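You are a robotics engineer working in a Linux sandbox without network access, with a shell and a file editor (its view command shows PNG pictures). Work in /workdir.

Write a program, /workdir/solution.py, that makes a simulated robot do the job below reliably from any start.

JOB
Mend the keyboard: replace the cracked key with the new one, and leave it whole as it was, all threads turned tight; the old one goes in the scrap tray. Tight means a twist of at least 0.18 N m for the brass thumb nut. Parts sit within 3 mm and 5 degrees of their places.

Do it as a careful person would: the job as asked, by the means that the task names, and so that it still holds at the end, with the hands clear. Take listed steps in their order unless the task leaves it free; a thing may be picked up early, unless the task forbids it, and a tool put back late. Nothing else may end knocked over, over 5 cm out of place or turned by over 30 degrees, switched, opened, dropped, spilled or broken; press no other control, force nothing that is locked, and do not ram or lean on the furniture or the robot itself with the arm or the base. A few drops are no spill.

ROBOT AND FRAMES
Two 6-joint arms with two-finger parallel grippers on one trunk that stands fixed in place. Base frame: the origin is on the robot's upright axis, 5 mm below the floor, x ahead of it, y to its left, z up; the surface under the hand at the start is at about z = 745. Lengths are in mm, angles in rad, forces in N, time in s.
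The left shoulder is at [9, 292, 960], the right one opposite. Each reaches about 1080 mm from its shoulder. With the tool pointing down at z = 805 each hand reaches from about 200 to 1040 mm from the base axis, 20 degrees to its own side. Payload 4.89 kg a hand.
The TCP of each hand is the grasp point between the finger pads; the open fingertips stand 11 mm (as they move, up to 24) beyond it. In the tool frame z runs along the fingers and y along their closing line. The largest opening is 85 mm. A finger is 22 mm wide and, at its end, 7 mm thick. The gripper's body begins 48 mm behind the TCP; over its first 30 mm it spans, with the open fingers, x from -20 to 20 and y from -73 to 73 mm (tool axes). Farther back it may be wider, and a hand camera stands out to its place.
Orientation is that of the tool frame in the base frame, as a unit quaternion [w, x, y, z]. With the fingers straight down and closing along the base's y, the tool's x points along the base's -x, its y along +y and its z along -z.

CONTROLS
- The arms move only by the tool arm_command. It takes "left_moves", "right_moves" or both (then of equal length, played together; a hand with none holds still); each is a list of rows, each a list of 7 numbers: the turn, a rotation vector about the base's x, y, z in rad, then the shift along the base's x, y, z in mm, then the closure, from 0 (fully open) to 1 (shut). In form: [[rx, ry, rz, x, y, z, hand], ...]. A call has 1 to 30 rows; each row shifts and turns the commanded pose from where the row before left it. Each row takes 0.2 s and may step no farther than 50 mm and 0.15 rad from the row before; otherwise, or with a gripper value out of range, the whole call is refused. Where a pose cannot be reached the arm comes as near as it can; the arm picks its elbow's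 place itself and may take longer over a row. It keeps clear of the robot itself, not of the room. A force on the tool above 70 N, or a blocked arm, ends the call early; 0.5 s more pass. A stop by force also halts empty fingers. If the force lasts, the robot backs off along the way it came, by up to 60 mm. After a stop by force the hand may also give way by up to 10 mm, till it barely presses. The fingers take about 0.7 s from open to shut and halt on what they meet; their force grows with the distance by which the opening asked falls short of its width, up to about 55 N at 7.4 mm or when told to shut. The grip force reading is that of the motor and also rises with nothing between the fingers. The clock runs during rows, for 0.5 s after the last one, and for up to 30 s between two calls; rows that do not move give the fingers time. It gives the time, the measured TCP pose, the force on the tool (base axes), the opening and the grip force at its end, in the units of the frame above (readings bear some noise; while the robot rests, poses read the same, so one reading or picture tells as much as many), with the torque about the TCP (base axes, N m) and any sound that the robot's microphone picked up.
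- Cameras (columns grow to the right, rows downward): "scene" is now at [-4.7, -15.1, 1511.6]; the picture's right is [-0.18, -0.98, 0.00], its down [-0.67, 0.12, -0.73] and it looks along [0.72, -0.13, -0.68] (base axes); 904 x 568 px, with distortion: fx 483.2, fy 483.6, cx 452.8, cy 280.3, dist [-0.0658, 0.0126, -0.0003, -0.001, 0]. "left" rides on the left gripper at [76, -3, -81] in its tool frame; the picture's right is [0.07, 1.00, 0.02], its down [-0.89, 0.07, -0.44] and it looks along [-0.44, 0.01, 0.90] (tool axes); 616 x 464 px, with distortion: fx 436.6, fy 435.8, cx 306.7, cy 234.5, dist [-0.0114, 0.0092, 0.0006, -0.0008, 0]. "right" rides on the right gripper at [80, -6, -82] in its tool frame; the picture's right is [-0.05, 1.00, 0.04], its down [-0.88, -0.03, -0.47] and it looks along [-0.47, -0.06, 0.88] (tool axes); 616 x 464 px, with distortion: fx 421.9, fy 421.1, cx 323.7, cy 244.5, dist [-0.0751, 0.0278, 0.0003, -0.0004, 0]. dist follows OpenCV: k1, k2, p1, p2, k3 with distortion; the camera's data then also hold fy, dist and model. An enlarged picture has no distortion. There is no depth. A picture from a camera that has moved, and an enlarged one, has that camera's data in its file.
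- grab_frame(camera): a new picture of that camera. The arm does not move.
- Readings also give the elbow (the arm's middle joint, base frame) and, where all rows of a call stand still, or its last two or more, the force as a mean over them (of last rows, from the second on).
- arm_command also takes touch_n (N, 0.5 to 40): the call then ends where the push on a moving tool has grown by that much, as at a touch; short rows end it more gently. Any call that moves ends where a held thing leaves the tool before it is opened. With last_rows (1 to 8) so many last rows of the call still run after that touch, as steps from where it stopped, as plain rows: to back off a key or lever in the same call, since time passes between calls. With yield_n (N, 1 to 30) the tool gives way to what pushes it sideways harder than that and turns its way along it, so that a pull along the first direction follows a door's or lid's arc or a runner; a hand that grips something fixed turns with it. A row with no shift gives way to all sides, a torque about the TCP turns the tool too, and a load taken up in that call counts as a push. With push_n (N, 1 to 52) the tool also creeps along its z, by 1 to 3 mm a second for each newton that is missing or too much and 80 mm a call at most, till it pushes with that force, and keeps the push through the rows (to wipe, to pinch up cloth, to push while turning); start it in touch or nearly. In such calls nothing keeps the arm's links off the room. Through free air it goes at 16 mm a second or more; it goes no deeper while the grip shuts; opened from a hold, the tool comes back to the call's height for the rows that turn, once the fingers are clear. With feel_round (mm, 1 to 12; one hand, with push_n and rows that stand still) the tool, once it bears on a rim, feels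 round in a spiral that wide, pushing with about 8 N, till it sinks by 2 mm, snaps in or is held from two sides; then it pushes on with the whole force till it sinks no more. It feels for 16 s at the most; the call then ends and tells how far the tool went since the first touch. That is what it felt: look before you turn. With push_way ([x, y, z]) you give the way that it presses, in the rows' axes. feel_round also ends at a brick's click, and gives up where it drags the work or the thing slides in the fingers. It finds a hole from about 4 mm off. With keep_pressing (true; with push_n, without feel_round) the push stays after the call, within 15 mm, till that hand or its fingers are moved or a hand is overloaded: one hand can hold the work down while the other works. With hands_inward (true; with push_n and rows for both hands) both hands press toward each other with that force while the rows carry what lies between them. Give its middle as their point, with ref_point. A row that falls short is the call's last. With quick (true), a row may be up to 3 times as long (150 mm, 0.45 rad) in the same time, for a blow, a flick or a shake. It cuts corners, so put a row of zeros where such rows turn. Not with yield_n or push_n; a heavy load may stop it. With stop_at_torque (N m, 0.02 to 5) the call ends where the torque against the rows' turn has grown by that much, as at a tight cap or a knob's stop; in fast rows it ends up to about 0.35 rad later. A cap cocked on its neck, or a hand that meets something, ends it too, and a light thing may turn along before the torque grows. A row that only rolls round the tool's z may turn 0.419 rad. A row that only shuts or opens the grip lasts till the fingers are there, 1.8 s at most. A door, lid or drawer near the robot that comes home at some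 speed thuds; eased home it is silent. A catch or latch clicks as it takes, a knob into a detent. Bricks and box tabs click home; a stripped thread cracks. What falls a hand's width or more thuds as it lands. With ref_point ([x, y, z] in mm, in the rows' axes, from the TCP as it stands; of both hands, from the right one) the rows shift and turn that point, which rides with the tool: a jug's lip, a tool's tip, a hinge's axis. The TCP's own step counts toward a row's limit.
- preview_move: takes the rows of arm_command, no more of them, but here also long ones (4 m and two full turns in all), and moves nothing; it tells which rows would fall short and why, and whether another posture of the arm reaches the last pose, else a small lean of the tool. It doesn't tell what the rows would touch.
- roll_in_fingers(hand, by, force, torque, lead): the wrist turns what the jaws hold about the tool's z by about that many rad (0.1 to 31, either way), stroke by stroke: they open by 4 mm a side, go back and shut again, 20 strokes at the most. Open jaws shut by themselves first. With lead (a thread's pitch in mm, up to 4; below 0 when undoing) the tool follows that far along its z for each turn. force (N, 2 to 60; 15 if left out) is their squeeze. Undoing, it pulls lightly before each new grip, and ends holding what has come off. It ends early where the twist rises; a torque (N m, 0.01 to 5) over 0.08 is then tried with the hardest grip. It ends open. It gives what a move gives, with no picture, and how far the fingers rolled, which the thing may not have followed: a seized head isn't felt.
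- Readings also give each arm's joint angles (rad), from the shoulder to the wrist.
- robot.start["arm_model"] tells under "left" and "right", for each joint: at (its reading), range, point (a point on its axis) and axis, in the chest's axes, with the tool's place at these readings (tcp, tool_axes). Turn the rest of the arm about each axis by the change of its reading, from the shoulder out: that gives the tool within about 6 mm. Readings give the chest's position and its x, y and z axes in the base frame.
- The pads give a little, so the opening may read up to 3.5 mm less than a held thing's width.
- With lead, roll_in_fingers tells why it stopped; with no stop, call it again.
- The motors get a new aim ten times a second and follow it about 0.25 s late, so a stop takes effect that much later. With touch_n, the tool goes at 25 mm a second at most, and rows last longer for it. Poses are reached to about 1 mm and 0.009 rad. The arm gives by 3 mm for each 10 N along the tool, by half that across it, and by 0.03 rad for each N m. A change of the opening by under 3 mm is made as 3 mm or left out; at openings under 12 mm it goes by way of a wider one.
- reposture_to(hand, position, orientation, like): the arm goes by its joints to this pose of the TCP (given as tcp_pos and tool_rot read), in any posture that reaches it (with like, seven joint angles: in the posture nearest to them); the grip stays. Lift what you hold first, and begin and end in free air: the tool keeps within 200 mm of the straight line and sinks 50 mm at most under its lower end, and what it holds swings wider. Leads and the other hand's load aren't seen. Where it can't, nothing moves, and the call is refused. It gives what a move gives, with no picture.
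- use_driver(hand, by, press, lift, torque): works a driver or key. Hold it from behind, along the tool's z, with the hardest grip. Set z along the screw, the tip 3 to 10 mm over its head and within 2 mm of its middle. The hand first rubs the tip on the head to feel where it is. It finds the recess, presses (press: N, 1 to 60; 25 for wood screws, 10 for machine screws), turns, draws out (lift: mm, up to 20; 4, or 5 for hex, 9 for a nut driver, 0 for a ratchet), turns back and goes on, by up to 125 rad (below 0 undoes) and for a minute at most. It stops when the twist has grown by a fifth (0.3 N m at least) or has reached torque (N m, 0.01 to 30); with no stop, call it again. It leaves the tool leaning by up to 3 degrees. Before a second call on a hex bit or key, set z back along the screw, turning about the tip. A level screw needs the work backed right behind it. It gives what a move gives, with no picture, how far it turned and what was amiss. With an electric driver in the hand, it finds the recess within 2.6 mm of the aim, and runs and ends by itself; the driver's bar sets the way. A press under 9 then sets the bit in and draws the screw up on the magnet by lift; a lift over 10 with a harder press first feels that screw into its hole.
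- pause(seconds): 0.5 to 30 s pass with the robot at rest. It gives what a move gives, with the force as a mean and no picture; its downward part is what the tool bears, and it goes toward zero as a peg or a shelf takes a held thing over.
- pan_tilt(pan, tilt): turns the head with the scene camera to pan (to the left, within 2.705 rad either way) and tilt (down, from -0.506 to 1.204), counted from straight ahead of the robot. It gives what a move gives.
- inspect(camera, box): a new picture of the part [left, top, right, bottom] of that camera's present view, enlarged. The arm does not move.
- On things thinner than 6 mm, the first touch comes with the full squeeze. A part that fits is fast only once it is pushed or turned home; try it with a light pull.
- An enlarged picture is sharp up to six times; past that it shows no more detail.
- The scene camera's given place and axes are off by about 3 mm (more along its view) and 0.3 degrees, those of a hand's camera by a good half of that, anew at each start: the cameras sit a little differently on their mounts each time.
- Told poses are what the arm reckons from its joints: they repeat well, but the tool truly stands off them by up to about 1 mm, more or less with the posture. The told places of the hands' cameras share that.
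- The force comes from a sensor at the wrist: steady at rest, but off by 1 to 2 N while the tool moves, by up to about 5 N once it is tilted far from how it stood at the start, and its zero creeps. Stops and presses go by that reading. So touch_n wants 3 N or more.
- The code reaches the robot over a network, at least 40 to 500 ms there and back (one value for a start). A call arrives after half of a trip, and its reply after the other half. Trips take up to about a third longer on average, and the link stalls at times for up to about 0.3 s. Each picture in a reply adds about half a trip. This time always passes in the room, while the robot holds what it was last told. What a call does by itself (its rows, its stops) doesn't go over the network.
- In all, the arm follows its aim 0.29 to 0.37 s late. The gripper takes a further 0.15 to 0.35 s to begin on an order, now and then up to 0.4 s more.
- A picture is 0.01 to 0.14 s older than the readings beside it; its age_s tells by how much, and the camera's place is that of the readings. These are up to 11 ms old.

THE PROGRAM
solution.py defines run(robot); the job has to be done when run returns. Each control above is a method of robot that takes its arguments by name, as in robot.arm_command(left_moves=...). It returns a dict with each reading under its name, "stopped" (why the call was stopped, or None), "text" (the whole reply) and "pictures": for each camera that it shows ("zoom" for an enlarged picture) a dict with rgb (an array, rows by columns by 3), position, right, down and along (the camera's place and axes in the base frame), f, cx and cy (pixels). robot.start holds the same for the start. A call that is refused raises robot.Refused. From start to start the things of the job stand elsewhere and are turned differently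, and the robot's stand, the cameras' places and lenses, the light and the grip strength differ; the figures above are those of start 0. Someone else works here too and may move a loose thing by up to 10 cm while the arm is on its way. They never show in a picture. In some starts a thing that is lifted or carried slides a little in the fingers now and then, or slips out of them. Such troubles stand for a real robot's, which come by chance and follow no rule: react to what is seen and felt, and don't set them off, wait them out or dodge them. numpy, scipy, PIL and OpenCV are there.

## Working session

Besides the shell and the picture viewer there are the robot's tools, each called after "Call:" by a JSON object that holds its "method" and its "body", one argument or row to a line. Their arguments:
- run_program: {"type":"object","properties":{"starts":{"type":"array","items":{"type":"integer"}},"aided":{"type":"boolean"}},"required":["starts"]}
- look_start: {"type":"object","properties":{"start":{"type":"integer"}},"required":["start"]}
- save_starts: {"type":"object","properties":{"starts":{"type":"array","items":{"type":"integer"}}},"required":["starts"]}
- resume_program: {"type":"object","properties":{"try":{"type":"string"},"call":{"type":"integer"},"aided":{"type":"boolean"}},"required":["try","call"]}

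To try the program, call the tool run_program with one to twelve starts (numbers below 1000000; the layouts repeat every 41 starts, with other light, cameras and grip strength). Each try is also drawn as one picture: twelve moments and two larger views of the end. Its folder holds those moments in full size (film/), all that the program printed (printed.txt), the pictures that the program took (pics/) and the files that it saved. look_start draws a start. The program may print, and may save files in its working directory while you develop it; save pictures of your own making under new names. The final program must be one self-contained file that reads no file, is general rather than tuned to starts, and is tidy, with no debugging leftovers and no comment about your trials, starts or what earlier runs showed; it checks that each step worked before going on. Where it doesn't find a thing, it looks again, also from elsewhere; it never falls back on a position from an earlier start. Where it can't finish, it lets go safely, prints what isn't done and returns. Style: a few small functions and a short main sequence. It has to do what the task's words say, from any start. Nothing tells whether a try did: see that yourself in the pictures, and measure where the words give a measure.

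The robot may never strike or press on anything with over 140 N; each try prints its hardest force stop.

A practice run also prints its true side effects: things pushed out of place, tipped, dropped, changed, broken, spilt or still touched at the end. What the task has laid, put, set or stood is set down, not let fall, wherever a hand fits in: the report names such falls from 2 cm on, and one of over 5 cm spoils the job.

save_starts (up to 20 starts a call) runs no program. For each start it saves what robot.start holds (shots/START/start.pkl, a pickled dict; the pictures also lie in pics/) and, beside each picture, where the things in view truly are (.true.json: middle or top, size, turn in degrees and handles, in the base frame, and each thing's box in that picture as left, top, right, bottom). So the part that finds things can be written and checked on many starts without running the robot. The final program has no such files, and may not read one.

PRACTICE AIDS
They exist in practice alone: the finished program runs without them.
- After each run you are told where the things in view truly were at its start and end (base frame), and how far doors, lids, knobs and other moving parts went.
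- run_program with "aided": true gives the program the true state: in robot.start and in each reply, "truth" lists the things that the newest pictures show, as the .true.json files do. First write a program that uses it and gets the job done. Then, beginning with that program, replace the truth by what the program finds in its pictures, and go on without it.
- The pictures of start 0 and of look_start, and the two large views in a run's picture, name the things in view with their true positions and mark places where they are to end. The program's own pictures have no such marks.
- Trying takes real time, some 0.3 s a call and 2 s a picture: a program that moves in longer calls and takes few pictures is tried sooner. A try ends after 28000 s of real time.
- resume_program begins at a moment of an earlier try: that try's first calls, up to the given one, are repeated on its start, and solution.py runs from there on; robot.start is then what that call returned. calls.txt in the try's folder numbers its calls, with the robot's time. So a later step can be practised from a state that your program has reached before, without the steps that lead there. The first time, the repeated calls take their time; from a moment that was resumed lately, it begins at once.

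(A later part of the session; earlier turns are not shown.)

```bash
cd /workdir && sed -n 560,1095p solution.py
```

```text
    def turned_like(self, pose, model):
        """Of the poses that look like this one, that which is turned most like the model."""
        change = 0 if model is None else wrap(heading(model) - heading(pose))
        return pose @ turn(z=self.period * round(change / self.period))

    def gap(self, pose, frame, corners):
        """Seen from above, how far the part's middle line would be from the box with these corners in that frame."""
        points = carry(inv(frame) @ pose, np.linspace(self.corners[0], self.corners[-1], 15) * [1, 0, 0])
        return np.maximum(corners[0] - points, points - corners[-1])[:, :2].max(1).min()


class Bench:
    """The keyboard, its parts and the arms that work on them."""

    def __init__(self, robot):
        self.robot, self.arms, self.parts = robot, [Arm(robot, side) for side in ("left", "right")], []
        self.scene = self.overview = self.keyboard = self.seen = self.scale = None
        self.blocked = []

    def add(self, name, faces, **details):
        part = Part(name, faces, self.scale, **details)
        if not part.spare:
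            part.pose, part.known = self.keyboard @ part.seat, True
        self.parts.append(part)
        return part

    def at(self, x, y, z):
        return self.keyboard @ shift(*self.scale * np.array([x, y, z]))

    # -- getting to know the bench

    def find_keyboard(self):
        """Look for the keyboard with the scene camera, turning the head if need be."""
        for arm in self.arms:
            arm.move(shift(z=arm.rest[2, 3] - arm.tool[2, 3]) @ arm.tool)
            arm.move(arm.rest)
        for pan in None, 0, 0.5, -0.5:
            if pan is not None:
                self.robot.pan_tilt(pan=pan, tilt=0.85)
            self.scene = Camera(self.robot, "scene")
            self.overview = self.scene.look()
            guesses = search([self.overview], KEYBOARD, shift(680, 0, 745 - TABLE_LEVEL), 400, np.arange(0.92, 1.13, 0.04), 4)
            pose, scale, quality = best_fit([self.overview], KEYBOARD, guesses, [5, 5, 0, 0, 0, 0.05, 0.05], WIDE)
            if quality > 0.4:
                self.keyboard, self.scale = pose, scale
                return
        raise Trouble("the keyboard was not found")

    def keyboard_in(self, view):
        """Where the keyboard seems to be in one view."""
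        found = search([view], KEYBOARD, self.keyboard, 30, [self.scale], 2, 3)
        guesses = [(pose @ shift(y=y), scale) for (pose, scale), y in product(found, (0, -5, 5, -10, 10))]
        return best_fit([view], KEYBOARD, guesses, [3, 3, 5, 0, 0, 0.02])[0]

    def calibrate_hand(self, arm, scale_freedom):
        """Find how the hand's camera truly sits by viewing the keyboard. Returns the keyboard's pose and scale."""
        point, freedom = place(self.at(0, -70, 0)), [9, 9, 9, 0, 0, 0.05, scale_freedom]
        views = self.survey(arm, point, [(-2.4, 360, 0), (0.8, 360, 0)])
        poses = [self.keyboard_in(view) for view in views]
        if not poses:
            raise Trouble("the keyboard is out of reach")
        offset = (place(poses[-1]) - place(poses[0])) / 2
        correction, sight = shift(*offset @ views[0].eye[:3, :3]), place(poses[0]) - place(views[0].eye)
        views += self.survey(arm, point, [(2.4, 170, 0), (0, 230, -0.45), (0, 230, 0.45), (-0.8, 170, 0)])
        for view in views:
            view.eye = view.eye @ correction
        guesses = [(shift(*offset + k * sight) @ poses[0], (1 + k) * self.scale) for k in {-scale_freedom, 0, scale_freedom}]
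        pose, scale, _ = best_fit(views, KEYBOARD, guesses, freedom, (4, 3, 2))
        pose, scale, quality = fit(views, KEYBOARD, pose, scale, freedom + [1] * 3 + [0.001] * 3, np.geomspace(4, 1, 10))
        arm.camera.error = inv(camera_pose(views[0].picture)) @ views[0].eye
        if quality < 0.35:
            raise Trouble("the keyboard was not recognised")
        return pose, scale

    def calibrate(self):
        """Measure the keyboard, and make the three cameras agree on it."""
        near, far = self.arms_by_distance(place(self.keyboard))
        self.keyboard, self.scale = self.calibrate_hand(near, 0.025)
        self.calibrate_hand(far, 0)
        self.rest()
        view = self.scene.look(carry(self.keyboard, KEYBOARD.corners))
        view.eye = shift(*place(self.keyboard) - place(self.keyboard_in(view))) @ view.eye
        if fit([view], KEYBOARD, self.keyboard, self.scale, [0] * 7 + [1, 1, 1.5] + [0.001] * 3)[2] < 0.3:
            raise Trouble("the cameras do not agree on the keyboard")
        self.scene.error = inv(camera_pose(view.picture)) @ view.eye
        return True

    # -- moving about

    def clearance(self, arm, tool, load=None):
        """How far the arm and its load stay from the leaflet stand behind the keyboard; below 0 if out of reach."""
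        links = arm.links(tool)
        if links is None:
            return -np.inf
        points = links if load is None else np.vstack([links, carry(tool, load)])
        x, y, z = carry(inv(self.at(0, 0, TABLE_LEVEL)), points).T
        gaps = np.max([abs(x) - 340, z - 290, 100 + 0.43 * z - 0.9 * y, y - 390], axis=0)
        return np.min(gaps - 45 * (np.arange(len(points)) < len(links)))

    def hover(self, tool, load=None):
        """The tool's pose raised so that its load, or the fingers, pass over the keyboard."""
        lowest = tool[2, 3] - 42 if load is None else carry(tool, load)[:, 2].min()
        return shift(z=max(self.at(0, 0, 32)[2, 3] - lowest, 0)) @ tool

    def travel(self, arm, goal):
        """Go to the goal, over the leaflet stand where it is in the way, with the other arm at rest."""
        if goal is not arm.rest:
            self.rest(but=arm)
        load = arm.load and carry(arm.load.hold, arm.load.corners)
        line = arm.path(self.hover(arm.tool, load), goal)
        lifts = [next((z for z in range(0, 300, 20) if self.clearance(arm, shift(z=z) @ pose, load) > 0), 0) for pose in line]
        stops = [arm.tool] + [shift(z=z) @ pose for z, pose in zip(maximum_filter1d(lifts, 3), line)] + [goal]
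        legs = [arm.path(a, b, 20 if arm.load else 40)[1:] for a, b in zip(stops, stops[1:]) if not np.allclose(a, b)]
        stopped = arm.follow(sum(legs, [arm.tool]))
        if stopped or norm(place(arm.tool) - place(goal)) > 15:
            raise Trouble(f"the {arm.side} arm's way was blocked")

    def rest(self, but=None):
        for arm in self.arms:
            if arm is not but and norm(place(arm.tool) - place(arm.rest)) > 20:
                self.travel(arm, arm.rest)

    def others(self, part):
        return [other for other in self.parts if other is not part and other.known]

    def is_free(self, part, points, margin):
        """Whether the points keep the margin from the keyboard and the other parts."""
        things = [(BODY, self.keyboard)] + [(other.shape, other.pose) for other in self.others(part) if other.kind is not TRAY]
        return not any(shape.touches(carry(inv(pose), points) / self.scale, margin) for shape, pose in things)

    def effort(self, arm, part, grip, pose):
        """How awkward it is for the arm to hold the part at the pose; infinite if it can't."""
        tool, load = pose @ grip, carry(inv(grip), part.corners)
        room = min(self.clearance(arm, tool), self.clearance(arm, shift(z=25) @ self.hover(tool, load)))
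        lean, offset, home = norm(lean_and_yaw(tool)[0]), norm(grip[:2, 3]), self.is_home(part, pose)
        if room < -35 or lean > 1 or (home and part.kind is NUT and offset > 1):
            return np.inf
        hand = carry(tool, np.vstack([fingers(round(part.width + 8)).points, WRIST])) + 2 * UP
        short = next((z for z in (0, part.depth - 4) if home or self.is_free(part, hand + z * UP, 2)), np.inf)
        return (max(20 - room, 0) + max(-20 * room, 0) + 50 * lean + 8 * short
                + 25 * offset / part.corners.max() + 0.02 * norm(place(tool) - arm.base) + abs(arm.roll(tool)))

    def stance(self, arm, part, grip):
        """The part's pose once it is gripped: level, but a key close to the keyboard tipped away from it."""
        tips = (0, -0.2, 0.2, -0.4, 0.4) if part.kind is KEY and not self.is_home(part, part.pose) else (0,)
        middle, roll = shift(z=-part.depth / 2), 0 if part.face else np.arcsin(part.pose[2, 1])
        return min((part.pose @ middle @ turn(x=tip - roll) @ inv(middle) for tip in tips),
                   key=lambda pose: self.effort(arm, part, grip, pose))

    def plan(self, part, goals, arms, start=None):
        """The least effort of taking the part to one of the goals, and the arm, grip and goal for it."""
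        ways = [(np.inf, None)]
        for arm, grip in product(arms, part.grips):
            pose = self.stance(arm, part, grip) if start is None else start
            first = self.effort(arm, part, grip, pose)
            if first < np.inf:
                ways += [(first + self.effort(arm, part, grip, goal) + 3 * abs(arm.roll(pose @ grip) - arm.roll(goal @ grip)),
                          (arm, grip, goal)) for goal in goals]
        return min(ways, key=lambda way: way[0])

    # -- looking

    def survey(self, arm, point, stations):
        """Views of the point from the stations (roll of the wrist, distance, sideways lean) that the arm reaches."""
        views, bearing = [], arm.bearing(tool_at(point, 0))
        for roll, distance, sideways in stations:
            tools = [tool_at(point, bearing + roll, carry(turn(z=bearing), [sideways, -outward, 0]))
                     @ shift(0.35 * distance - 78, 0, 81 - 0.94 * distance) for outward in np.arange(0, 0.8, 0.1)]
            tool = next((tool for tool in tools if self.clearance(arm, tool) > 0), None)
            if tool is not None:
                self.travel(arm, tool)
                arm.open(85)
                views.append(arm.camera.look())
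        return views

    def arms_by_distance(self, point):
        return sorted(self.arms, key=lambda arm: norm(arm.base - point))

    def close_views(self, part, point):
        """Views of the point from several sides, by the nearest hand that can take them."""
        for arm in self.arms_by_distance(point):
            views = self.survey(arm, point, [(roll, 220 + 0.6 * part.corners.max(), 0) for roll in (-1.9, 0, 1.9)])
            if len(views) > 1:
                return views
        return []

    def may_be(self, part, views, pose):
        """Whether what is at the pose can be the part: not its twin, not inside something or afloat, and with its marks."""
        middle, points = carry(pose, [part.corners.mean(0)]), carry(pose, self.scale * part.shape.points)
        x, y, z = carry(inv(self.keyboard), middle[0]) / self.scale
        home, over = self.is_home(part, pose), abs(x) < 110 and -225 < y < 75
        if over and z < (-22 if home else -10) or not (home or self.is_free(part, middle, 0)):
            return False
        if any(twin.kind is part.kind and part.gap(pose, twin.pose, twin.corners) < 0 for twin in self.others(part)):
            return False
        if part.kind is NUT and not home:
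            return self.is_free(part, points, -3) and (z < -30 or not self.is_free(part, points - 10 * UP, 0))
        if over and self.is_free(part, points, 12):
            return False
        if part.kind is BOARD and part.face:
            return reads_along(views, pose, self.scale) == (part.face == 1)
        low, high = (0.18, np.inf) if part.spare else (-0.2, 0.02)
        return part.shape is not KEY or low < front_tint(views, pose, self.scale) < high

    def floors(self, part, point):
        """Planes near the point on which the part may lie: the table, and after a fall the keyboard or a slope off it."""
        x, y, _ = carry(inv(self.keyboard), point) / self.scale
        fell = part.pose is not None and abs(x) < 240
        levels = [TABLE_LEVEL + 3, -30, -12, 0, 14] if fell else [TABLE_LEVEL + 3]
        slopes = np.copysign([0.3, 0.45], x) if fell and part.kind is not NUT else []
        return ([self.at(x, y, z) for z in levels]
                + [self.at(np.copysign(113, x), y, -6) @ turn(y=slope) @ shift(np.copysign(50, x)) for slope in slopes])

    def sightings(self, part, views, point, radius, face):
        """Likely places near the point for the part on this face: quality, face and pose.
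        A seated rail or key hides some of its edges, which the quality allows for."""
        part.lie_on(face)
        guesses = [] if part.pose is None or face else [self.keyboard @ part.seat]
        ends = [turn(z=yaw) for yaw in np.arange(0, part.period, PI)]
        for floor in self.floors(part, point):
            top = floor @ shift(z=part.height)
            found = search(views, part.shape, top, radius, [self.scale], 2.5, 40)
            poses = [part.turned_like(pose, part.pose) @ end for (pose, _), end in product(found, ends)]
            guesses += [pose for pose in poses if self.may_be(part, views, pose)][:4 * len(ends)]
            guesses += [] if part.pose is None else [top @ turn(z=heading(part.pose) - heading(top))]
        freedom = [5, 5, 7, 0.1, 0.1, 0.05, 0.005] if len(views) > 1 else [5, 5, 2, 0, 0, 0.05]
        fits = [fit(views, part.shape, guess, self.scale, freedom, WIDE + FINE[2:]) for guess in guesses]
        return [(quality * (1.5 if part.shape in (RAIL, KEY) and self.is_home(part, pose) else part.favour), face, pose)
                for pose, _, quality in fits if self.may_be(part, views, pose)]

    def spot(self, part, views, point, radius):
        """The best of the sightings on any face."""
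        found = [one for face in range(len(part.faces)) if views for one in self.sightings(part, views, point, radius, face)]
        return max(found, key=lambda one: one[0], default=(0, 0, None))

    def whereabouts(self, part):
        """Points near which to look for the part: where it last was, where the scene camera spots it, then all round."""
        if part.pose is not None:
            yield np.r_[place(part.pose)[:2], self.at(0, 0, -20)[2, 3]]
        self.rest()
        sides = [place(self.at(x, -50, TABLE_LEVEL)) for x in (300, -300)]
        views = [self.scene.look(side + 330 * np.array([[1, 0, 0], [0, 1, 0], [-1, 0, 0], [0, -1, 0]])) for side in sides]
        found = [self.spot(part, [view], side, 200) for view, side in zip(views, sides)]
        yield from (place(pose) for quality, _, pose in sorted(found, key=lambda one: -one[0]) if quality > 0.2)
        yield from (place(self.at(x, y, -20)) for x, y in product((200, 400, 0, -200, -400), (-10, -180)))

    def locate(self, part):
        """Find the part, on the table or on the keyboard, unless its place is known."""
        if part.known:
            return
        for point in self.whereabouts(part):
            quality, face, pose = self.spot(part, self.close_views(part, point), point, 125)
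            if 0.27 < quality <= 0.35:
                quality, face, pose = self.spot(part, self.close_views(part, place(pose)), place(pose), 40)
            if quality > 0.35:
                part.lie_on(face)
                part.pose, part.known = part.turned_like(pose, self.keyboard if part.period == ROUND else pose), True
                return
        raise Trouble(f"the {part.name} was not found")

    def look(self, arm, part):
        """Views of the part by the hand's camera and by the scene camera, both tied to the keyboard."""
        hand, scene = arm.camera.look(), self.scene.look(carry(part.pose, part.corners), arm)
        self.seen = fit([hand], BODY, self.keyboard, self.scale, [1, 1, 0.5, 0, 0, 0.003], FINE[1:])[0]
        fit([scene], BODY, self.seen, self.scale, [0] * 7 + [1.5, 1.5], FINE[1:])
        return [hand, scene]

    def confirm(self, views, part, freedom, upsets=(shift(),)):
        """Correct the part's pose by both views, or else by the hand's alone; it counts as lost if it isn't there."""
        for chosen in views, views[:1]:
            pose, _, quality = best_fit(chosen, part.shape, [(part.pose @ upset, self.scale) for upset in upsets], freedom)
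            part.known = quality > 0.27
            if part.known:
                part.pose = pose
                return
        raise Trouble(f"the {part.name} is not where it was")

    def is_bare(self, part, spot):
        """Whether the table showed one even colour round the spot where the part would lie."""
        foot = np.dstack(np.meshgrid(np.linspace(-1, 1, 30) * (part.corners.max() + 10), np.arange(-20, 21, 5), 0))
        patch = sample(self.overview.image, self.overview.pixels(carry(spot, foot)))
        return np.percentile(norm(patch - np.median(patch, axis=(0, 1)), axis=2), 95) < 0.45

    def parking(self, part, tilt=np.eye(4)):
        """Poses for the part on free places of the table beside the keyboard; the nearest are kept for the nuts."""
        columns = (-180, -210) if part.kind is NUT else np.arange(-240, -400, -50) - abs(part.shape.corners).max()
        spots = [self.at(x, y, TABLE_LEVEL) for y, x in product(range(-175, 25, 28), columns)]
        spots = [spot for spot in spots if all(part.gap(spot, other.pose, other.corners) > 36 for other in self.others(part))]
        spots = [spot for spot in spots if all(part.gap(spot, *box) > 20 for box in self.blocked)]
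        spots = [spot for spot in spots if self.is_bare(part, spot)] or spots
        return [spot @ about @ shift(z=-carry(tilt, part.corners)[:, 2].min()) @ tilt for spot, about in product(spots, part.turns)]

    # -- handling

    def is_home(self, part, pose):
        return norm(place(inv(self.keyboard @ part.seat) @ pose)[:2]) < 5

    def opening(self, part):
        """How wide to open for the part: a key's neighbours leave the fingers little room."""
        return part.width + (max(15.3 * self.scale - 12, 3.2) if part.shape is KEY and self.is_home(part, part.pose) else 8)

    def take(self, arm, part, grip):
        """Grip the part, unscrew it if need be, and lift it."""
        self.travel(arm, self.hover(self.stance(arm, part, grip) @ grip))
        arm.open(self.opening(part))
        self.confirm(self.look(arm, part), part, [3, 3, 0.7, 0, 0, 0.02], [shift(), shift(z=5 * part.screwed)])
        tool = self.stance(arm, part, grip) @ grip
        arm.settle(self.hover(tool))
        if arm.lower(tool, gently=8, force=5) > part.depth - 3:
            part.known = False
            raise Trouble(f"the fingers met something over the {part.name}")
        part.hold = inv(shift(z=arm.tool[2, 3] - tool[2, 3]) @ grip)
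        if part.screwed:
            part.tight = False
            arm.twist(-1, torque=0.6)
        arm.open(0)
        if abs(arm.width - part.width) > 4:
            part.known = False
            raise Trouble(f"the fingers missed the {part.name}")
        if part.screwed:
            arm.move(shift(z=3) @ arm.tool, stride=0.4)
        arm.load, part.screwed = part, False
        if arm.move(self.hover(arm.tool, carry(part.hold, part.corners)), stride=5, touch_n=15):
            arm.load, part.screwed = None, part.shape is NUT
            raise Trouble(f"the {part.name} is stuck")

    def carry_over(self, arm, goal):
        part = arm.load
        self.travel(arm, self.hover(goal @ inv(part.hold), carry(part.hold, part.corners)))
        part.pose = arm.tool @ part.hold

    def release(self, arm, part):
        """Let go, draw back, and see where the part has come to lie."""
        arm.load = None
        arm.open(self.opening(part))
        arm.move(self.hover(arm.tool), stride=12)
        upsets = part.upsets if self.is_home(part, part.pose) else [shift()]
        self.confirm(self.look(arm, part), part, [3, 3, 2, 0.02, 0.02, 0.02], upsets)

    def lay(self, arm, goal):
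        """Set the held part down; a place where that fails is not tried again."""
        part = arm.load
        self.blocked.append((goal, part.corners))
        self.carry_over(arm, goal)
        if arm.lower(shift(z=-10) @ goal @ inv(part.hold), gently=25) > 28:
            raise Trouble(f"something is in the way of the {part.name}")
        self.blocked.pop()
        part.pose = goal
        self.release(arm, part)

    def insert(self, arm, goal):
        """Bring the held part down over its pins, stud or slots."""
        part = arm.load
        slack = 10.5 * self.scale if part.shape is NUT else 7
        for _ in range(3):
            self.carry_over(arm, goal)
            self.confirm(self.look(arm, part), part, [2, 0.7, 3, 0.003, 0.05, 0.005], part.upsets)
            part.hold = inv(arm.tool) @ part.pose
            tool = self.seen @ inv(self.keyboard) @ goal @ inv(part.hold)
            arm.settle(self.hover(tool, carry(part.hold, part.corners)))
            for radius in 0, 1.5, 2, 2.5:
                if radius and part.shape is NUT:
                    arm.send(np.zeros((5, 6)), push_n=5, feel_round=3)
                elif radius:
                    arm.wiggle(radius)
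                if arm.lower(shift(z=tool[2, 3] - 4 - arm.tool[2, 3]) @ arm.tool, part.entry + 8, 6 if radius else 4) < 4 + slack:
                    part.pose = goal
                    return
        raise Trouble(f"the {part.name} does not go into its place")

    def screw_on(self, arm, nut):
        """Grip the nut anew, deep and true to its stud, and turn it tight."""
        arm.load, nut.screwed = None, True
        arm.open(self.opening(nut))
        point = place(self.seen @ nut.seat) + (6 - nut.depth + fingertip(nut.width)) * UP
        arm.settle(tool_at(point, lean_and_yaw(arm.tool)[1]))
        nut.tight = "rose" in arm.twist(1, torque=0.3)

    def mount(self, arm, goal):
        part = arm.load
        self.insert(arm, goal)
        if part.shape is NUT:
            self.screw_on(arm, part)
        self.release(arm, part)

    def let_go(self):
        """Lay down what the hands hold and lift them clear."""
        for arm in self.arms:
            if arm.load:
                part = arm.load
                self.lay(arm, min(self.stopovers(part), key=lambda spot: self.effort(arm, part, inv(part.hold), spot)))
            elif self.parts and self.hover(arm.tool)[2, 3] > arm.tool[2, 3] + 5:
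                arm.open(arm.width + 5 * (arm.closure == 1))
                arm.move(self.hover(arm.tool), stride=12)

    def withdraw(self):
        """Move the hands clear; a part that can't be laid in a free place is set down where it is."""
        with suppress(Trouble):
            self.let_go()
        for arm in self.arms:
            with suppress(Trouble):
                if arm.load:
                    arm.lower(shift(z=-400) @ arm.tool, gently=0)
                    self.release(arm, arm.load)
        with suppress(Trouble):
            self.rest()

    def stopovers(self, part):
        """Places to lay the part down on its way; a long one can also stand across the keyboard's cheeks."""
        across = [self.at(x, 45, -6) @ shift(z=part.height) for x in {KEY: [-35, 35], BOARD: [0], RAIL: [0]}.get(part.shape, [])]
        return self.parking(part) + [spot @ about for spot, about in product(across, part.turns)]

    def bring(self, part, goals, finish, arms=None):
        """Take the part to one of the goals, by way of a stopover if no one grip serves for both ends."""
        ways = [(*self.plan(part, goals, arms or self.arms), finish)]
        for stop in self.stopovers(part) if ways[0][0] > 140 else []:
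            effort, way = self.plan(part, [stop], self.arms)
            ways.append((effort + self.plan(part, goals, arms or self.arms, stop)[0], way, self.lay))
        _, way, finish = min(ways, key=lambda way: way[0])
        if not way:
            raise Trouble(f"the {part.name} or its place is out of reach")
        arm, grip, goal = way
        self.take(arm, part, grip)
        finish(arm, goal)

    def swing_over(self, nut):
        """Turn a fallen nut a quarter towards upright by swinging the hand."""
        def lay_turned(arm, goal):
            nut.hold = nut.hold @ frame
            nut.lie_on(face)
            self.lay(arm, goal @ frame)

        face, frame = nut.next_face()
        self.bring(nut, self.parking(nut, inv(frame))[::5], lay_turned)

    def hand_over(self, part):
        """Right a fallen key, rail or board: one hand holds it up, and the other takes it by its top."""
        def pass_on(_, goal):
            self.carry_over(giver, goal)
            part.pose, part.hold = part.pose @ frame, part.hold @ frame
            part.lie_on(face)
            grip = min(part.grips, key=lambda grip: self.effort(taker, part, grip, part.pose))
            taker.open(part.width + 20)
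            taker.move(part.pose @ grip @ shift(z=-100))
            taker.move(part.pose @ grip, stride=5, touch_n=5)
            taker.open(0)
            if abs(taker.width - part.width) > 4:
                taker.open(part.width + 20)
                raise Trouble(f"the {taker.side} hand missed the {part.name}")
            giver.load, taker.load, part.hold = None, part, inv(grip)
            giver.open(giver.width + 12)
            giver.move(giver.tool @ shift(z=-100), stride=12)

        face, frame = part.next_face()
        giver, taker = self.arms_by_distance(place(part.pose))
        meeting = shift(480, 0, self.at(0, 0, 260)[2, 3]) @ turn(z=0.6) @ turn(x=np.sign(giver.base[1]) * PI / 4)
        goals = [meeting @ about @ inv(frame) for about in part.turns]
        self.bring(part, [goal for goal in goals if goal[2, 2] > 0], pass_on, [giver])

    # -- the steps of the job: each tells whether it is done, and works towards that if it isn't

    def take_off(self, part):
        done = part.gap(part.pose, self.keyboard, self.scale * BODY.corners) > 0
        return done or self.bring(part, self.parking(part), self.lay)

    def put_on(self, part):
        if part.face:
            return self.swing_over(part) if part.kind is NUT else self.hand_over(part)
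        miss = step_between(np.eye(4), inv(self.seen @ part.seat) @ part.pose)
        angles = [0.08, 0.08, PI] if part.shape is NUT else [0.08, 0.04, 0.04]
        done = np.all(abs(miss) < [*angles, 2.5, 2.5, 3.5]) and part.tight
        turns = part.turns if part.shape is NUT else [np.eye(4)]
        return done or self.bring(part, [self.keyboard @ part.seat @ about for about in turns], self.mount)

    def scrap(self, part, tray):
        def is_inside():
            corners = carry(inv(tray.pose) @ part.pose, part.corners)
            return np.all(abs(corners[:, :2]) < tray.corners[-1, :2]) and corners[:, 2].mean() < 0

        def lay_in_tray(arm, goal):
            inside = inv(tray.pose) @ goal
            self.carry_over(arm, goal)
            self.confirm(self.look(arm, tray), tray, [3, 3, 0.5, 0, 0, 0.02])
            self.lay(arm, tray.pose @ inside)
            self.confirm(self.look(arm, tray), tray, [3, 3, 0.5, 0, 0, 0.02])
            part.known = is_inside()   # if it seems not to be, a closer look decides

        return is_inside() or self.bring(part, [tray.pose @ about @ shift(10 * self.scale, y, part.height - 22 * self.scale)
                                                for about, y in product(part.turns, (-8, 8))], lay_in_tray)


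# ---------------------------------------------------------------- the job

def persist(bench, step, *parts):
    """Work at a step till it is done; after a mishap, free the hands and look for its parts again."""
    reason = "it does not stay in its place"
    for _ in range(12):
        try:
            bench.let_go()
            for part in parts:
                bench.locate(part)
            if step(*parts):
                return
        except Trouble as trouble:
            reason = trouble
    raise Trouble(reason)


def repair_steps(bench):
    """The steps of the repair in their order, each with its parts."""
    board = bench.add("name board", BOARD_FACES, seat=BOARD_SEAT, entry=22)
    nuts = [bench.add("thumb nut", NUT_FACES, seat=seat, entry=14) for seat in NUT_SEATS]
    rail = bench.add("stop rail", RAIL_FACES, seat=RAIL_SEAT, entry=26)
    old = bench.add("cracked key", OLD_KEY_FACES, seat=KEY_SEAT)
    new = bench.add("new key", NEW_KEY_FACES, seat=KEY_SEAT, entry=26, spare=True)
    tray = bench.add("scrap tray", TRAY_FACES, spare=True)
    return [*((bench.take_off, part) for part in (board, *nuts, rail)),
            (bench.scrap, old, tray),
            *((bench.put_on, part) for part in (new, rail, *nuts, board))]


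def run(robot):
    bench, steps = Bench(robot), []
    try:
        bench.find_keyboard()
        persist(bench, bench.calibrate)
        steps = repair_steps(bench)
        while steps:
            persist(bench, *steps[0])
            del steps[0]
        print("The keyboard is mended.")
    except (Trouble, robot.Refused) as trouble:
        left = [f"{step.__name__.replace('_', ' ')} the {part.name}" for step, part, *_ in steps]
        print(f"Stopped: {trouble}. Not done:", ", ".join(left) or "the whole repair")
    bench.withdraw()
```

```bash
cd /workdir && sed -n 25,50p runs/036_start419/log.txt | cut -c1-260; echo ......; sed -n 128,160p runs/036_start419/log.txt | cut -c1-220
```

```text
  44   124 travel right [ 635.2 -522.4  884.7] lift 0 miss [-2.8  0.2  0.8  0.1 -0.7  1.6] None
  45   130 lower 10.200 [0.9 1.1 0.7] 8.400
  49   135 look [ 0.  0.  0.  0. -0. -0.] [ 0. -0.  0.]
  49   135 confirm 2 name board 0.460 moved [-15.   -2.4   1.8  -2.2  -0.    1.4] ERR [-1.5 -0.5  1.8] tilt 0
  49   135 == bring thumb nut right lean [-0. -0.  0.] to [-195.8   -7.6  -49.8]
  50   139 travel right [ 702.6 -261.4  881.7] lift 0 miss [-1.8  2.2  1.7  1.1  0.2 -1. ] None
  53   141 look [0.  0.  1.4 0.3 0.2 0.1] [-0.5  0.1  0. ]
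  53   141 confirm 2 thumb nut 0.630 moved [ 0.   0.  -0.   0.4  1.1  0.4] ERR [ 0.3 -0.5  0.4] tilt 0
  55   147 lower 0.600 [0.5 0.7 0.9] 34.600
  56   220 roll None [701.6, -260.6, 841.8] 38.800 {'fingers rolled': -15.359}
  57   286 roll None [701.1, -260.9, 844.8] 38.800 {'fingers rolled': -12.566}
  58   355 roll None [701.1, -260.4, 847.4] 38.800 {'fingers rolled': -12.566}
  59   422 roll None [701.0, -260.3, 849.0] 38.800 {'fingers rolled': -12.566}
  60   446 roll the twist at the wrist rose to the torque asked for [700.7, -260.1, 848.9] 39.500 {'fingers rolled': -0.087}
  61   447 grip thumb nut 27.000 26.102
  63   451 !! TROUBLE the thumb nut is stuck
  65   455 == bring thumb nut right lean [-0. -0.  0.] to [-195.8   -7.6  -49.8]
  66   457 travel right [ 701.6 -260.8  881.7] lift 0 miss [ 2.  -0.2  3.7  0.5 -0.2 -0.4] None
  69   458 look [ 0.   0.  -0.4  0.4  0.7  0.4] [-0.3  0.1 -0. ]
  69   458 confirm 2 thumb nut 0.740 moved [ 0.   0.  -0.  -0.1 -0.4  6.7] ERR [ 0.2 -0.9  0.2] tilt 0
  70   462 lower 0.200 [0.1 0.3 1.3] 32.300
  71   476 roll the twist at the wrist rose to the torque asked for [702.3, -260.3, 844.9] 39.100 {'fingers rolled': -0.209}
  72   478 grip thumb nut 27.000 26.102
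  75   485 travel right [ 695.5 -348.9  865.9] lift 0 miss [-4.   0.3  3.7 -0.3  0.2 -0.1] None
  76   492 lower 9.900 [0.3 1.  2.9] 27.000
  80   497 look [ 0.   0.  -0.7  0.7  0.3 -0.4] [-0.6  0.4  0. ]
......
 184   990 lower 3.900 [0.2 0.8 2.1] 14.100
 188   995 look [ 0.   0.  -0.6  0.1 -0.2 -0.1] [-0.1  0.   0. ]
 188   995 confirm 2 new key 0.720 moved [ 0.1  1.   2.2  0.6  0.4 -0.2] ERR [-1.5 -0.3  0.4] tilt 0
 188   995 mounted new key [ 0.1  1.   2.8  0.5  0.6 -0.1]
 188   995 == bring stop rail right lean [ 0. -0.  0.] to [0.  0.  6.5]
 189   999 travel right [ 685.  -594.3  881.7] lift 0 miss [ 4.7 -1.6  0.8  0.6 -0.4 -0.2] None
 192  1001 look [ 0.  0.  0.  0.  0. -0.] [ 0. -0.  0.]
 192  1001 confirm 2 stop rail 0.580 moved [ 0.   0.  -0.1  0.1  0.1  0.1] ERR [ 0.  -0.9  1.1] tilt 0
 194  1008 lower 9.800 [-0.1  0.9  2.7] 35.000
 194  1008 !! TROUBLE the fingers met something over the stop rail
 197  1019 travel right [ 702.9 -577.1  978. ] lift 0 miss [ 1.1  2.6 -2.1 -0.4 -0.3 -0.6] None
 200  1025 travel right [ 663.1 -582.7  978. ] lift 0 miss [ 1.   3.9 -1.2 -0.6  0.  -1. ] None
 202  1029 travel right [ 681.3 -618.6  978. ] lift 0 miss [-1.3  1.5  0.3 -1.1 -1.   0.3] None
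 203  1029 spotted stop rail 3 face 0 [-506.9  -45.2  -52.7] -0.003 0.62 0.23 ERR [ 0.1 -0.7 -0.4] tilt 0
 203  1029 == bring stop rail right lean [-0.  0.  0.] to [0.  0.  6.5]
 204  1036 travel right [ 680.7 -661.9  881.7] lift 0 miss [ 0.9 -0.7 -3.8 -0.1  0.8  0.3] None
 207  1038 look [ 0.  0.  0.  0.  0. -0.] [ 0. -0.  0.]
 207  1038 confirm 2 stop rail 0.470 moved [-0.  -0.  -0.2  0.8  0.   1.8] ERR [ 0.9 -0.7  1.4] tilt 0
 208  1045 lower 0.200 [0.7 0.7 1.1] 33.800
 209  1047 grip stop rail 25.800 26.102
 211  1058 travel right [ 720.7 -154.6  864.8] lift 0 miss [-5.4  3.3  2.1 -1.   1.  -1.3] None
 213  1058 look [ 0.   0.  -0.7  0.6  0.4  0.8] [-0.4 -0.5  0. ]
 213  1058 confirm 2 stop rail 0.710 moved [ 0.8 -4.5 -1.1 -1.4  0.   0.2] ERR [-0.  -0.4  2.1] tilt 0
 214  1060 aligned [-0.8  3.3  1.7  0.2 -0.3 40.5] 
 215  1066 lower 4.300 [0.4 1.4 2.2] 25.800
 219  1070 look [ 0.   0.  -0.6  0.2 -0.   0.2] [-0.1 -0.3  0. ]
 219  1070 confirm 2 stop rail 0.590 moved [11.2 -2.6  5.4  0.3  0.4  0.6] ERR [-0.2 -0.3  0.5] tilt 0
 219  1070 mounted stop rail [11.2 -2.6  5.9  0.1  0.4  0.3]
 219  1070 == bring thumb nut right lean [-0. -0.  0.] to [-108.3    0.    21.8]
 220  1074 travel right [ 694.2 -349.9  881.7] lift 0 miss [ 4.6 -0.6 -6.4  0.2 -0.6 -0. ] None
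 222  1074 look [ 0.   0.  -0.1  0.6  0.6 -0.3] [-0.6  0.5  0. ]
 222  1074 confirm 2 thumb nut 0.850 moved [ 0.  -0.  -0.  -0.   0.  -0.2] ERR [ 0.  -0.1  0. ] tilt 0
 224  1083 lower 0.900 [0.2 0.4 1.7] 34.600
```

```bash
cd /workdir && cp solution.py /tmp/solution_final1.py && cp -r src /tmp/src_final1 && grep -n "truth\|#dev\|open(\"\|pickle" solution.py; md5sum solution.py
```

```text
080cb275c0692a6e98dfd8d8403fe9f1  solution.py
```

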